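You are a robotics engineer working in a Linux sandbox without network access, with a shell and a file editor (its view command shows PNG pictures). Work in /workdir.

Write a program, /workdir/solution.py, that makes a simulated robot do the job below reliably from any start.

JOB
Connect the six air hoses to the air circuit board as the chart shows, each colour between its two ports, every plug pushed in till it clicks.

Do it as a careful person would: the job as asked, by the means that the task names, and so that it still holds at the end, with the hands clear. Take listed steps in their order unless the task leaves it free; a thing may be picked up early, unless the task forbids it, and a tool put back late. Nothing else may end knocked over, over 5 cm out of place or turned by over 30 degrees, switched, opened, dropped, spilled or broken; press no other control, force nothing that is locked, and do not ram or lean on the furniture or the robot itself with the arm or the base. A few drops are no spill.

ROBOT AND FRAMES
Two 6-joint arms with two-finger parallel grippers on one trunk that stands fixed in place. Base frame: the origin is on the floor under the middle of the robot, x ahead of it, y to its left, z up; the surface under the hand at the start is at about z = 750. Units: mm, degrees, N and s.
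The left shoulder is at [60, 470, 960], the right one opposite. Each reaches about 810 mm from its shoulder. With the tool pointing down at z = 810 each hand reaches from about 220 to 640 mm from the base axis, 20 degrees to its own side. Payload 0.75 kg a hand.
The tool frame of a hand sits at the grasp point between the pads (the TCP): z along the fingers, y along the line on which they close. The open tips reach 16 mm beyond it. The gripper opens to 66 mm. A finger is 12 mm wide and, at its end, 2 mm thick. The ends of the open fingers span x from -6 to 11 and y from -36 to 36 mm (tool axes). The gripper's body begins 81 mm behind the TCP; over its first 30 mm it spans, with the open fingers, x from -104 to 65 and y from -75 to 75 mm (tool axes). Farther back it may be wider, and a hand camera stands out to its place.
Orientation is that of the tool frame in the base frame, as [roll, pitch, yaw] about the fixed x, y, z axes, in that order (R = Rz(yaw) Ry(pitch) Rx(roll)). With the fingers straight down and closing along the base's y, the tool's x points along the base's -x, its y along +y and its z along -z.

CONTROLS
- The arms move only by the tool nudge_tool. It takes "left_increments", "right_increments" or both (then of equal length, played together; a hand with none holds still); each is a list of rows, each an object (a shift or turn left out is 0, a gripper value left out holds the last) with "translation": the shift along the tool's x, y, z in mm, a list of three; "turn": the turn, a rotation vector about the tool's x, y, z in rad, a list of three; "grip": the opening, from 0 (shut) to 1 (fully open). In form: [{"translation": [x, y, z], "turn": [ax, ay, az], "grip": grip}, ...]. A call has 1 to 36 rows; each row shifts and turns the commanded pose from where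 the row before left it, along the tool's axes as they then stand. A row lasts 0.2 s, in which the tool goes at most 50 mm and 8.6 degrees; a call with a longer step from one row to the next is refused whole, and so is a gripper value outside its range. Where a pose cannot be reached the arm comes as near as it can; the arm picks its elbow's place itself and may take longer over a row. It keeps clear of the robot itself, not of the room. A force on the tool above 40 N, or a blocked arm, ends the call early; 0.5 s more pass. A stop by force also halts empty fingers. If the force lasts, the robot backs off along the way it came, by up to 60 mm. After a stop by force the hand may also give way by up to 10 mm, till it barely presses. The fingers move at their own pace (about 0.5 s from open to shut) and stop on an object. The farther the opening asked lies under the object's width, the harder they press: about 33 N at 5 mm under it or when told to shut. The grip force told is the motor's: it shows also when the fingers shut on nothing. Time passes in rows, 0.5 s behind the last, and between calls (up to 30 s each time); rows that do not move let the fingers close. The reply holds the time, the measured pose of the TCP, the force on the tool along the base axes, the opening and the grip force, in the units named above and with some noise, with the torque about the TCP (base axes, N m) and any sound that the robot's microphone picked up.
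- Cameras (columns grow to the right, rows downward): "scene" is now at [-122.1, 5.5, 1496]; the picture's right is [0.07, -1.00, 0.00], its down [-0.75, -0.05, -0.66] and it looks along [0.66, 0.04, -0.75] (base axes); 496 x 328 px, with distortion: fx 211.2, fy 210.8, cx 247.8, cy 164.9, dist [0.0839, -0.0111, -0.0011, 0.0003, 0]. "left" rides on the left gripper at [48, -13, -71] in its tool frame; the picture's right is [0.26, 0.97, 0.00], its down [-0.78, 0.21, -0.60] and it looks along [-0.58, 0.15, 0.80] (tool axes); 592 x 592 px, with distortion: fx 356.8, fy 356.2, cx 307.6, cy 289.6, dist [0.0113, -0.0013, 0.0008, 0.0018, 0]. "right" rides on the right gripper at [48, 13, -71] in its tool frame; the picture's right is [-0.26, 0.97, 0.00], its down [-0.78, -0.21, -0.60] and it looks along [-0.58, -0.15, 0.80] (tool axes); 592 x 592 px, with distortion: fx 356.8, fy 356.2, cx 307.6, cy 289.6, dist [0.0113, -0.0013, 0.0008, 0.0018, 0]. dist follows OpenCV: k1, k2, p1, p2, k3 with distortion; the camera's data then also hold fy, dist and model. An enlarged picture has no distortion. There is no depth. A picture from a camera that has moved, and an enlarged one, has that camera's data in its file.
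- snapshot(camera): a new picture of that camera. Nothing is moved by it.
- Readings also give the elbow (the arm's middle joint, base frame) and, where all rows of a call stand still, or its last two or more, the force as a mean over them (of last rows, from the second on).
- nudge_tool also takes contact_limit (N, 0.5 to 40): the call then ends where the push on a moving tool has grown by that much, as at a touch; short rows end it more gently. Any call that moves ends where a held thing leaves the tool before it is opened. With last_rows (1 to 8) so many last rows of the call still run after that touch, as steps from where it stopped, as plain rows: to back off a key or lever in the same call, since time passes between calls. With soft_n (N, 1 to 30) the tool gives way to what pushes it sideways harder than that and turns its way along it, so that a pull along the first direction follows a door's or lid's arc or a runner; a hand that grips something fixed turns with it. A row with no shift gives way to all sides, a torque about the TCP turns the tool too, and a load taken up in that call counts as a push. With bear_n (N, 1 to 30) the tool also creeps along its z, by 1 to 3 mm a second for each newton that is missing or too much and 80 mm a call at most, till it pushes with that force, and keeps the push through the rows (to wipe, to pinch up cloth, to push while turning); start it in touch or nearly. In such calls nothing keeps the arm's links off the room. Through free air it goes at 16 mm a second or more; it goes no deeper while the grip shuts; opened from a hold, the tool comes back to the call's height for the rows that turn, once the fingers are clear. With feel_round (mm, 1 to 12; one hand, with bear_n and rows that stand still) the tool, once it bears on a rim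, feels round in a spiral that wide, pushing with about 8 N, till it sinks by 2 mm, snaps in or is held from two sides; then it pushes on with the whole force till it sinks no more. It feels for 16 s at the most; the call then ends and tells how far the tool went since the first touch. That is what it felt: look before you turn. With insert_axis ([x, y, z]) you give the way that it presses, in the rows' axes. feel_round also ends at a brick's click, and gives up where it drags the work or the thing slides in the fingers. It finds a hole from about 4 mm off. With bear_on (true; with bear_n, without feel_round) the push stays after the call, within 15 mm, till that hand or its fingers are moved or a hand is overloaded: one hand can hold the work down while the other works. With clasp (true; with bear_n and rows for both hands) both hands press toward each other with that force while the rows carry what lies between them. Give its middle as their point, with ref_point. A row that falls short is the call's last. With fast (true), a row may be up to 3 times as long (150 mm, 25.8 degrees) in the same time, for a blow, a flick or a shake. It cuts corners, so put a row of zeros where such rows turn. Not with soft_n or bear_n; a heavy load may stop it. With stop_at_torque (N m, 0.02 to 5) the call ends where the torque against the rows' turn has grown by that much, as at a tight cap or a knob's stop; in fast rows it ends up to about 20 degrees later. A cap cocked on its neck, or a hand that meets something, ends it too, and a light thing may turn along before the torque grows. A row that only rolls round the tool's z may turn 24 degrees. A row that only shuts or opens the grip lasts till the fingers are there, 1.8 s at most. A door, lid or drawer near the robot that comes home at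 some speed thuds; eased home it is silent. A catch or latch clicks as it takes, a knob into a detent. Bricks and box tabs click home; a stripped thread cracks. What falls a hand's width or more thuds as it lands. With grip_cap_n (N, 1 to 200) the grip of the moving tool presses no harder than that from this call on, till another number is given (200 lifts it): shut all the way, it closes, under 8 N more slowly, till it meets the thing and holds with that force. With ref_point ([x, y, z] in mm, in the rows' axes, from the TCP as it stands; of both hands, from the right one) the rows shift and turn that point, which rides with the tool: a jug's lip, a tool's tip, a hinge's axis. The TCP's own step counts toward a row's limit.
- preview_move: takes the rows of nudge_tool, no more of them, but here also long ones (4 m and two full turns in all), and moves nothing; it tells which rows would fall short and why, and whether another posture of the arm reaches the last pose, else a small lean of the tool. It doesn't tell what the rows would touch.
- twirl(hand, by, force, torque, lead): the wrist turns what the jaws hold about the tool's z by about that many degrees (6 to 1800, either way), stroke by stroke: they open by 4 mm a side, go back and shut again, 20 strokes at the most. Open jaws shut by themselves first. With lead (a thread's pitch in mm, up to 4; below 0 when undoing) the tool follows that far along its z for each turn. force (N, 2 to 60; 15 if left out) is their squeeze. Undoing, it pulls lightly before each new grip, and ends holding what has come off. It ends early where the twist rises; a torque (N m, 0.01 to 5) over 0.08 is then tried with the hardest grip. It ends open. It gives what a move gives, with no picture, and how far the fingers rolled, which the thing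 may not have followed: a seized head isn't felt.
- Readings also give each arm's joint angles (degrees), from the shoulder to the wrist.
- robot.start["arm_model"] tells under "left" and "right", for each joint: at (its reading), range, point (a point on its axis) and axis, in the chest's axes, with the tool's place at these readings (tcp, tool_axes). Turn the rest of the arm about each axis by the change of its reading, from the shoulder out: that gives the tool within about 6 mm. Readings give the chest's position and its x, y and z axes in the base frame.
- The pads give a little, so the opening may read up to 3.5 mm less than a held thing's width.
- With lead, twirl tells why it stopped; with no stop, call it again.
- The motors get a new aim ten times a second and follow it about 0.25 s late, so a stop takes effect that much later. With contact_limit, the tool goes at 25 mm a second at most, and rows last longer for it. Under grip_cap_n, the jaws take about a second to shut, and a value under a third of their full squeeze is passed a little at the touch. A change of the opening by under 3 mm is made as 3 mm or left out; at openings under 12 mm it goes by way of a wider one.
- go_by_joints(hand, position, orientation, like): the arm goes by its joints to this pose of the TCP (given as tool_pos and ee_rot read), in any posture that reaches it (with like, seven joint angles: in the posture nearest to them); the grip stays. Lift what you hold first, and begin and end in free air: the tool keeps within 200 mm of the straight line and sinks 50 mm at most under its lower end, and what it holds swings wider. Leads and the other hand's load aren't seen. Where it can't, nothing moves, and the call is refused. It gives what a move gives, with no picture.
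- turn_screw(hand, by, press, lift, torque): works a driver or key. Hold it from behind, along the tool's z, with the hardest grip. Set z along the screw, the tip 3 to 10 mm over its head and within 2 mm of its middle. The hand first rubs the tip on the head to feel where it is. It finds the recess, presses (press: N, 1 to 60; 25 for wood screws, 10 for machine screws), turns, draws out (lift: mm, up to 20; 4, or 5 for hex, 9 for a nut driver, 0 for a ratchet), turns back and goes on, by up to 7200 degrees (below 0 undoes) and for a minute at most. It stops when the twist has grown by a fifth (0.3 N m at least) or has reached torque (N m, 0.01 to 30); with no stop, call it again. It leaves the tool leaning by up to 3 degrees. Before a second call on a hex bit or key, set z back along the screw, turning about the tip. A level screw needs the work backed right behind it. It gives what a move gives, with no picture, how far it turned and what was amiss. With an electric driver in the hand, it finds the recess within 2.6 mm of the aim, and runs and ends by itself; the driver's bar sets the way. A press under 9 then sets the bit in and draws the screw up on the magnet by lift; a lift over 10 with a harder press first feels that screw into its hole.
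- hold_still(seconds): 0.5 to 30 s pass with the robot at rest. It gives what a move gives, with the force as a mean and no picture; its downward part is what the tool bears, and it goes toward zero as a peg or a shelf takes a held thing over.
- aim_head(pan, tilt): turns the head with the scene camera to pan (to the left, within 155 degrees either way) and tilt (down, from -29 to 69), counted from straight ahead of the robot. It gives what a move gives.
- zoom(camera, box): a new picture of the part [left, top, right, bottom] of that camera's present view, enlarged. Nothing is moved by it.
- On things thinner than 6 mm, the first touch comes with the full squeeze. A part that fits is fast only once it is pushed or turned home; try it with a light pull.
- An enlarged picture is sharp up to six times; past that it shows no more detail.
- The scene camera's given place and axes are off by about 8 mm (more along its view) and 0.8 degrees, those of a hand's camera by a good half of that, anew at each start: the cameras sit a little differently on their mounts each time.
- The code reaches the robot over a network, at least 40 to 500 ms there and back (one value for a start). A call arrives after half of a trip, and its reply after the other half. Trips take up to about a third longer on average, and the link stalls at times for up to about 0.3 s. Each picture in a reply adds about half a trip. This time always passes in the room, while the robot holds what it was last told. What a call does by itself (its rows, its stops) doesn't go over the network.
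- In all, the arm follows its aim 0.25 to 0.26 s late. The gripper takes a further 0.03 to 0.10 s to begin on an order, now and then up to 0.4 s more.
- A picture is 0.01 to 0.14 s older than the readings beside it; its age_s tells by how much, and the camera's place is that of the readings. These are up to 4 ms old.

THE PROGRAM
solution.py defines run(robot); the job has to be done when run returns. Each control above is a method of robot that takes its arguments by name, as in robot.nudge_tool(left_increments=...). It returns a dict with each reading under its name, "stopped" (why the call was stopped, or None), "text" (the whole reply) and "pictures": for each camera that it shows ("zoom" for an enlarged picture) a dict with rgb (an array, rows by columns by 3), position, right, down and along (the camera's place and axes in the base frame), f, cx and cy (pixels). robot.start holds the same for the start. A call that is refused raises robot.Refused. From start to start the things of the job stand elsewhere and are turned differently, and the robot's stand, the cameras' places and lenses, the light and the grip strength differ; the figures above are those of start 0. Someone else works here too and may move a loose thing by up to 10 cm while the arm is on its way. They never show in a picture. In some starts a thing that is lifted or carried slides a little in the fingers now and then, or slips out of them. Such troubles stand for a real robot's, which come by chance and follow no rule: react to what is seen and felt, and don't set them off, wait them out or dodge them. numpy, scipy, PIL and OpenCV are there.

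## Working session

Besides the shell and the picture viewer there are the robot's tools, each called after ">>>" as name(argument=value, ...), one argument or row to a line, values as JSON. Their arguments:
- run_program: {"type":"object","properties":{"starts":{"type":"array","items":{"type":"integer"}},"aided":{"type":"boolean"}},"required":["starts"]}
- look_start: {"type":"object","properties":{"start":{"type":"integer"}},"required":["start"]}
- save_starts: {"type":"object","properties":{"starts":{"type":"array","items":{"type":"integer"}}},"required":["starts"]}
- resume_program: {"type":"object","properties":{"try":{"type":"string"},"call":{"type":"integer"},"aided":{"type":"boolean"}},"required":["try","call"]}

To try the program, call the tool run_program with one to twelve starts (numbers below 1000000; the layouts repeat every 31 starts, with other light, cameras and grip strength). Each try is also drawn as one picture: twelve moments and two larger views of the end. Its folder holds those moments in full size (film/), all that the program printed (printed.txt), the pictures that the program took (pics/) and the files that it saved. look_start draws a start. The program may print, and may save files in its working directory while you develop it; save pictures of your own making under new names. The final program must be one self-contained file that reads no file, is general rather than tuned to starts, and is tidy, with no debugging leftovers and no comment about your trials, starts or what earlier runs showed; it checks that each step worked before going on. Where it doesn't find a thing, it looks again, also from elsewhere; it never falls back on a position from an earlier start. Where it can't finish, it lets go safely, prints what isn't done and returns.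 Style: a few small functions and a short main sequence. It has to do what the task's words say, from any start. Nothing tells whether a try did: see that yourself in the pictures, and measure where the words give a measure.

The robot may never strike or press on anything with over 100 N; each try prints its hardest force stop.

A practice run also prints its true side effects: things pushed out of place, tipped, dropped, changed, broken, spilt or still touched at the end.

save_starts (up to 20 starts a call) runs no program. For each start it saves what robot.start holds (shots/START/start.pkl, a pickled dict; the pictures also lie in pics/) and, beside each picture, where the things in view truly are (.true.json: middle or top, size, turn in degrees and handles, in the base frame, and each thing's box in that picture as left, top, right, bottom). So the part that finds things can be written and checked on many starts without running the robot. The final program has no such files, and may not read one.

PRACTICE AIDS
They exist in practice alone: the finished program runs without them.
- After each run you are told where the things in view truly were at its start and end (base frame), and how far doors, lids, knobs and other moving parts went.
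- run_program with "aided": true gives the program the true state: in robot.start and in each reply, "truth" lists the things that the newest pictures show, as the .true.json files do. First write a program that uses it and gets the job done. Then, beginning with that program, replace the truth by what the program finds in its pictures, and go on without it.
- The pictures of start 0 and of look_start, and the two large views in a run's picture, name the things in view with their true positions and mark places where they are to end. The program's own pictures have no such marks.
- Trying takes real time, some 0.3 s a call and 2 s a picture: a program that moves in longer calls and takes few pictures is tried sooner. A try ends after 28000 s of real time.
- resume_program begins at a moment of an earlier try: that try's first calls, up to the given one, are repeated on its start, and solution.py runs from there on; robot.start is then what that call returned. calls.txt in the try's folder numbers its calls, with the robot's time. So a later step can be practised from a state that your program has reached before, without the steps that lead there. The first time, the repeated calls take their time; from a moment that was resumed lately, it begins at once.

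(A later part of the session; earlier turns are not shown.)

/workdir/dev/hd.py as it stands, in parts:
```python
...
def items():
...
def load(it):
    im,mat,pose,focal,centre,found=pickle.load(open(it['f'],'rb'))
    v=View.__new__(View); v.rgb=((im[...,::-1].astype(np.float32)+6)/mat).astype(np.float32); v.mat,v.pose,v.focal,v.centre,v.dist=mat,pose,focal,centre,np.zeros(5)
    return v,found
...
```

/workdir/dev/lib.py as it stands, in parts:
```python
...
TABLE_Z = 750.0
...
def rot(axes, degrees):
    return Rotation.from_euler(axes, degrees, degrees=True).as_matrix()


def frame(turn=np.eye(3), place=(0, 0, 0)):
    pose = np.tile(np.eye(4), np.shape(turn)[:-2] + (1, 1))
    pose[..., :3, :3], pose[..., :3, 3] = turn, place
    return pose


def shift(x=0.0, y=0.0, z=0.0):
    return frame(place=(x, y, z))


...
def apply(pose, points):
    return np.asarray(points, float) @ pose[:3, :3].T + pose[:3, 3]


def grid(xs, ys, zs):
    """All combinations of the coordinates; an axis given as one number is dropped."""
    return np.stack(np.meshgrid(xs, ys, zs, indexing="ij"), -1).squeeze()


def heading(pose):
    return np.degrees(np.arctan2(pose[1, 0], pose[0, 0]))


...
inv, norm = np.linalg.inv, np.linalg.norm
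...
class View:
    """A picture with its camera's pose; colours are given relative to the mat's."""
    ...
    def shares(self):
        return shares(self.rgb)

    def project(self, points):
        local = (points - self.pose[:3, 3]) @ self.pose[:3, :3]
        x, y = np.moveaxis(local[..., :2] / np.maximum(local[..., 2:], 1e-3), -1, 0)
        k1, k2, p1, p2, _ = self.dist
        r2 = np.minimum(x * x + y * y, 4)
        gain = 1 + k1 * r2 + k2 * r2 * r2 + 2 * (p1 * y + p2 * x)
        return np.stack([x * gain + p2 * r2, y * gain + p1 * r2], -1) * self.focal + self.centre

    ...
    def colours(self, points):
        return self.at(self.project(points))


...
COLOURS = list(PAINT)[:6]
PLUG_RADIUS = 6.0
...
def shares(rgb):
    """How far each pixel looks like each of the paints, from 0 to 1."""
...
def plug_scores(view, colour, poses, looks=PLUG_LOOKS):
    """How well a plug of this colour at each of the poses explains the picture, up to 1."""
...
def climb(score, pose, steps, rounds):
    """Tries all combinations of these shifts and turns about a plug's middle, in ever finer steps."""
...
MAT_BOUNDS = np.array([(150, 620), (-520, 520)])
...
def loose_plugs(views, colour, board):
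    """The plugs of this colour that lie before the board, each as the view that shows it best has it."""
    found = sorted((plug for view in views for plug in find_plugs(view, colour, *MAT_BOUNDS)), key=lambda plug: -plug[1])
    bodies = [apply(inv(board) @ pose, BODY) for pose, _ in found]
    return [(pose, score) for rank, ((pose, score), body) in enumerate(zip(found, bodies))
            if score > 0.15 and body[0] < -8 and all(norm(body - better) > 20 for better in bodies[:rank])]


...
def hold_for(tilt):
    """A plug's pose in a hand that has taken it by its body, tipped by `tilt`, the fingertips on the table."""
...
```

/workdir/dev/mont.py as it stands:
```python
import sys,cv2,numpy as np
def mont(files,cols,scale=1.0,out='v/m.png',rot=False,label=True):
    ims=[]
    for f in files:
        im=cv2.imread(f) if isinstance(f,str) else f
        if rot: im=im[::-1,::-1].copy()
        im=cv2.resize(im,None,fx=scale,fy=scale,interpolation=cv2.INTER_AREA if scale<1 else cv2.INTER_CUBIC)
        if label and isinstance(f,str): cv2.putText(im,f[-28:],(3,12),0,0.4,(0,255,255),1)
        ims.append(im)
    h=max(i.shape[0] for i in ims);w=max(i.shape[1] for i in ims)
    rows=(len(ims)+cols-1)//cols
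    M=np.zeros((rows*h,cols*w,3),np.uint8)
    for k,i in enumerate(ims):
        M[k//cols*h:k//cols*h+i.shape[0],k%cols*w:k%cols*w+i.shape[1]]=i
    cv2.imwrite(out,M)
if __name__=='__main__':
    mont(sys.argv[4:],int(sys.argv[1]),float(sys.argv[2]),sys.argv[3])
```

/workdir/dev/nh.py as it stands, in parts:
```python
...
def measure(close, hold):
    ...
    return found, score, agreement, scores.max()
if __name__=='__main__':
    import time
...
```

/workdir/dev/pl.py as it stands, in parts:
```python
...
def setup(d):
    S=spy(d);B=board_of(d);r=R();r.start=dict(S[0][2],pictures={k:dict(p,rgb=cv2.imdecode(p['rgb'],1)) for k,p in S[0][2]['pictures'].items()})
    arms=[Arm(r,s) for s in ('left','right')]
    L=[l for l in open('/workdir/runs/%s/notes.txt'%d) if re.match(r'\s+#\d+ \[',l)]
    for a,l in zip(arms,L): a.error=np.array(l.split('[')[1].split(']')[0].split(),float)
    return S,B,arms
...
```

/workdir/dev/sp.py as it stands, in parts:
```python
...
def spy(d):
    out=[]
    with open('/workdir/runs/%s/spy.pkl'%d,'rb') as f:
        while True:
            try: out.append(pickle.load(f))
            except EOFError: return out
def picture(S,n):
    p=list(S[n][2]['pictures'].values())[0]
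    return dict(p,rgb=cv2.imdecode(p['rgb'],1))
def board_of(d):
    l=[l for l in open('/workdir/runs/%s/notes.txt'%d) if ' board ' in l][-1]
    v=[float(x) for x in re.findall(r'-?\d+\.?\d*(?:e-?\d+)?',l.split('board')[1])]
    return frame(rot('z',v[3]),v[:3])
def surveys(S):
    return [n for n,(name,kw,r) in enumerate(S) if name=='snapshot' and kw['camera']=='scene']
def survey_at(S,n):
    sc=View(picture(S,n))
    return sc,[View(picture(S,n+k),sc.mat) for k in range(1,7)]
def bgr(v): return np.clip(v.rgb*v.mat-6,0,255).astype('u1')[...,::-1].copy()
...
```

View /workdir/v/m.png

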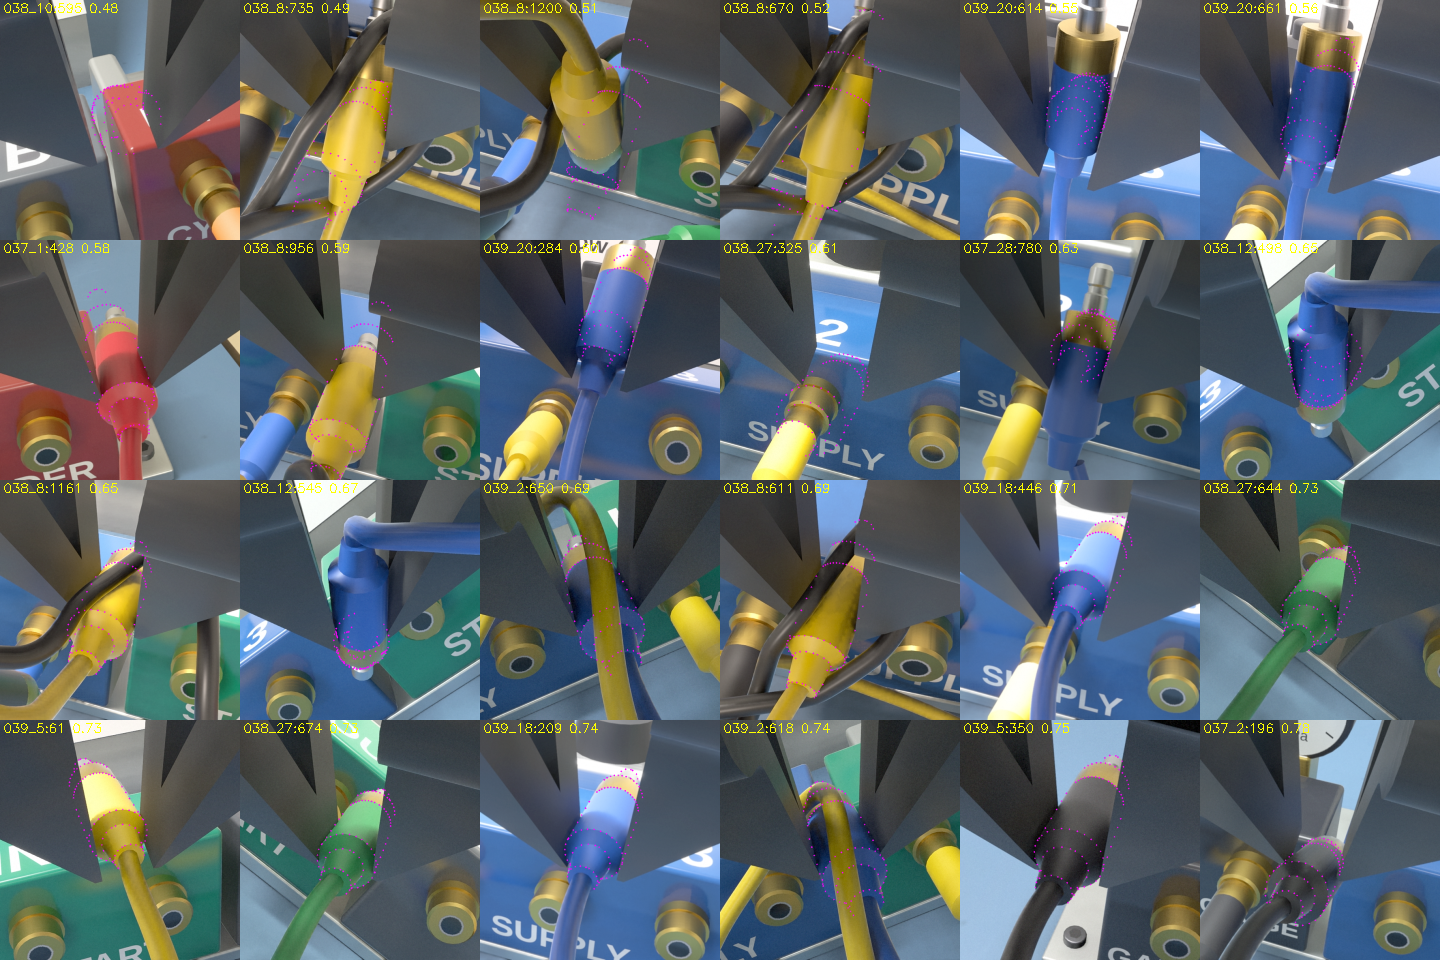

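```bash
cd /workdir && cat > dev/t2.py <<'E'
import sys; sys.path.insert(0,'/workdir/dev')
from nh import *
R=sum((pickle.load(open('/tmp/nh%d.pkl'%p,'rb')) for p in (0,1)),[])
import collections
Y=collections.defaultdict(list)
for r in R:
    if r['v'][6]>0.6 and r['first']: Y[r['name'].split(':')[0]+r['side'][0]].append((r['v'][1],r['v'][4]))
print({k:np.median(v,0).round(1).tolist() for k,v in Y.items() if abs(np.median(v,0)[0])>0.6})
good=[r for r in R if r['a']>0.6][::14]
for dy in (1.5,2.5,-2.5):
    ok=0
    for r in good:
        v,f=load(r); g,s,a,s0=measure(v,hold_for(r['tilt'])@shift(0,dy+r['h'][1])); ok+=norm((g-r['new'])[:3,3])<1
    print(dy,ok,len(good))
ims=[]
from pl import setup
S,B,arms=setup('039_start18')
n=max(x for x in surveys(S) if x<=226); sc,vs=survey_at(S,n); ims+=[bgr(vs[1]),cv2.resize(bgr(View(picture(S,226)))[::-1,::-1],(400,400))]
print([(p[:2,3],round(heading(p)),round(s,2)) for p,s in loose_plugs(vs,'blue',B)])
v=View(picture(S,226)); print(v.mat, sc.mat)
S,B,arms=setup('039_start2')
for k in (1025,1059,1090):
    n=max(x for x in surveys(S) if x<=k); sc,vs=survey_at(S,n)
    P=grid(np.arange(540,200,-1.0),np.arange(50,-350,-1.0),756); im=np.zeros(P.shape,np.float32)
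    for v in (vs[2],vs[1],vs[5],vs[4]):
        c=v.colours(P); m=cv2.erode((c.min(-1)>0.01).astype('u1'),np.ones((5,5)))>0; im[m]=c[m]
    ims.append(np.clip(im*sc.mat-6,0,255).astype('u1')[...,::-1].copy())
for n in range(1042,1053): r=S[n][2]; print(n,r['right_tool_pos'],r['right_ee_rot'],r['right_gripper_width'],r['right_joint angles'][-1])
mont(ims,3,1,'v/m.png')
E
python3 dev/t2.py
```

```text
{}
1.5 18 22
2.5 8 22
-2.5 14 22
[(array([327.5, -84.7]), 100, np.float64(0.18))]
[131. 162. 193.] [116. 153. 190.]
1042 [280.5, -156.4, 767.8] [-178.3, 15.6, -153.7] 10.7 56.8
1043 [279.6, -154.6, 781.3] [-178.5, 15.8, -152.6] 10.7 53.6
1044 [295.8, -149.6, 785.1] [-178.3, 15.0, -152.4] 10.7 47.7
1045 [295.9, -148.2, 842.2] [-178.2, 15.2, -152.6] 10.7 42.8
1046 [325.3, -138.3, 835.4] [-179.3, 13.6, -71.1] 10.7 -73.9
1047 [322.9, -138.0, 767.5] [-179.6, 13.8, -71.2] 10.7 -79.4
1048 [322.7, -137.9, 766.5] [-179.4, 13.9, -71.2] 23.9 -79.5
1049 [322.9, -145.4, 788.4] [-179.7, 13.6, -71.4] 23.7 -78.1
1050 [323.0, -145.7, 867.3] [-179.8, 13.2, -71.7] 23.7 -71.8
1051 [305.0, -397.8, 1103.0] [-178.2, 0.9, -178.0] 23.7 15.7
1052 [305.1, -398.1, 1103.5] [-178.2, 1.0, -178.2] 23.7 15.8
```

View /workdir/v/m.png

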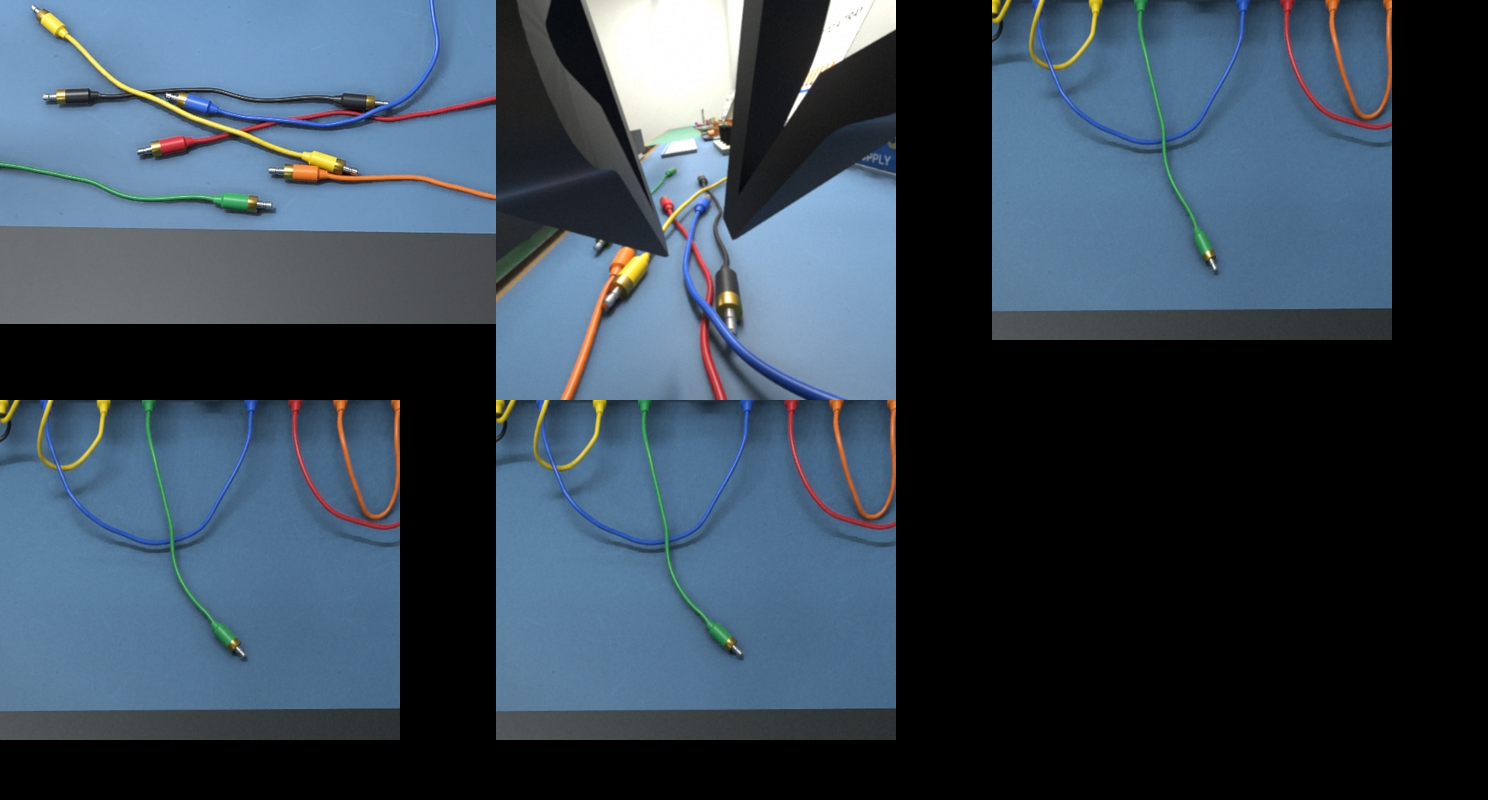

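```bash
cd /workdir && cat > dev/ds.py <<'E'
"""dataset of surveys with truth: candidates with their patch features"""
import sys,os; sys.path.insert(0,'/workdir/dev')
from sp import *
def cands(view, colour):
    plane = grid(np.arange(*MAT_BOUNDS[0], 2.0), np.arange(*MAT_BOUNDS[1], 2.0), TABLE_Z + PLUG_RADIUS)
    own = cv2.remap(view.shares[..., COLOURS.index(colour)], view.project(plane).astype(np.float32), None, 1)
    thick = cv2.GaussianBlur(own, (0, 0), 2) - cv2.GaussianBlur(own, (0, 0), 6)
    turns = np.array([frame(rot("z", yaw)) @ shift(x) for yaw in range(0, 360, 12) for x in (24, 29, 34)])
    found = []
    for middle in plane[(thick > 0.25) & (thick == cv2.dilate(thick, np.ones((7, 7))))]:
        poses = shift(*middle) @ turns
        pose = poses[plug_scores(view, colour, poses).argmax()]
        found.append(climb(lambda tried: plug_scores(view, colour, tried), pose, (2, 1.5, 0, 0, 0, 6), 3))
    return found
if __name__=='__main__':
    part=int(sys.argv[1]); out=[]
    for d in sorted(glob.glob('runs/03[789]_*/spy.pkl'))[part::2]:
        d=d.split('/')[1]
        if d=='039_start23': continue
        S=spy(d);B=board_of(d); ns=surveys(S)
        for n in ns[1:-1:2]:
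            sc,vs=survey_at(S,n)
            T={(t['name'],tuple(t['centre'])) for k in range(7) for t in S[n+k][2].get('truth',[]) if t['name'].endswith('hose plug')}
            C=[(c,i,p,s) for c in COLOURS for i,v in enumerate(vs) for p,s in cands(v,c) if s>0.01]
            out.append((d,n,B,T,C))
    pickle.dump(out,open('/tmp/ds%d.pkl'%part,'wb'))
E
time (OMP_NUM_THREADS=1 python3 dev/ds.py 0 & OMP_NUM_THREADS=1 python3 dev/ds.py 1; wait)
```

```text
Still running in the background as job /tmp/bash_jobs.1000/a9b701c4db53 (pid 6504).
```

```bash
cd /workdir && cat > dev/t2.py <<'E'
import sys; sys.path.insert(0,'/workdir/dev')
from sp import *
from mont import mont
D=sum((pickle.load(open('/tmp/ds%d.pkl'%p,'rb')) for p in (0,1)),[])
import collections
TP=collections.defaultdict(list);FP=collections.defaultdict(list);miss=[];fps=[]
for d,n,B,T,C in D:
    T=[(a.split()[0],np.array(c)) for a,c in T if 750<c[2]<770]
    # offset of the scene frame
    offs=[apply(p,(-23,0,0))[:2]-c[:2] for col,c in T for cc,i,p,s in C if cc==col and s>0.3 and norm(apply(p,(-23,0,0))[:2]-c[:2])<35]
    off=np.median(offs,0) if offs else np.zeros(2)
    for col,c in T:
        s=max([s for cc,i,p,s in C if cc==col and norm(apply(p,(-23,0,0))[:2]-c[:2]-off)<16],default=0)
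        TP[col].append(s)
        if s<0.15: miss.append((d,n,col,c[:2]+off,s))
    for cc,i,p,s in C:
        m=apply(p,(-23,0,0))
        if s>0.1 and apply(inv(B),m)[0]<-8 and not any(col==cc and norm(m[:2]-c[:2]-off)<25 for col,c in T): FP[cc].append(s); fps.append((d,n,cc,m[:2],s))
print(len(D))
for c in COLOURS: print(c,len(TP[c]),np.percentile(TP[c],(1,3,10,50,90)).round(2).tolist(),'miss',np.mean(np.array(TP[c])<0.15).round(3),'FP',np.histogram(FP[c],(0.1,0.15,0.2,0.3,1))[0])
def uniq(L):
    out=[]
    for x in L:
        if not any(y[0]==x[0] and y[2]==x[2] and norm(y[3]-x[3])<15 for y in out): out.append(x)
    return out
miss=uniq(miss); fps=uniq([f for f in fps if 0.15<f[4]<0.3]); print(len(miss),len(fps)); ims=[]
cache={}
for tag,(d,n,col,c,s) in sorted([('M',m) for m in miss[:28]]+[('F',m) for m in fps[:12]],key=lambda x:x[1][0]):
    if d not in cache: cache={d:spy(d)}
    sc,vs=survey_at(cache[d],n)
    P=grid(c[0]+np.arange(42,-42,-0.5),c[1]+np.arange(42,-42,-0.5),756); best=max(vs,key=lambda v:(v.colours(P).min(-1)>0.01).sum())
    im=np.clip(best.colours(P)*sc.mat-6,0,255).astype('u1')[...,::-1].copy(); cv2.putText(im,'%s %s %s %.2f'%(tag,d[2:].replace('start',''),col,s),(2,10),0,0.36,(0,255,255),1); ims.append(im)
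mont(ims,8,1,'v/m.png')
E
python3 dev/t2.py
```

```text
166
black 153 [0.08, 0.11, 0.19, 0.38, 0.47] miss 0.072 FP [27  4  0  0]
yellow 48 [0.25, 0.33, 0.42, 0.64, 0.83] miss 0.0 FP [ 23  17  14 115]
blue 117 [0.09, 0.24, 0.35, 0.52, 0.74] miss 0.026 FP [82 13  0  0]
green 252 [0.05, 0.05, 0.6, 0.75, 0.91] miss 0.06 FP [10  2  0  0]
red 208 [0.32, 0.57, 0.63, 0.81, 0.91] miss 0.0 FP [26  2  2  0]
orange 207 [0.0, 0.18, 0.29, 0.75, 0.88] miss 0.029 FP [83  1  1  0]
11 29
```

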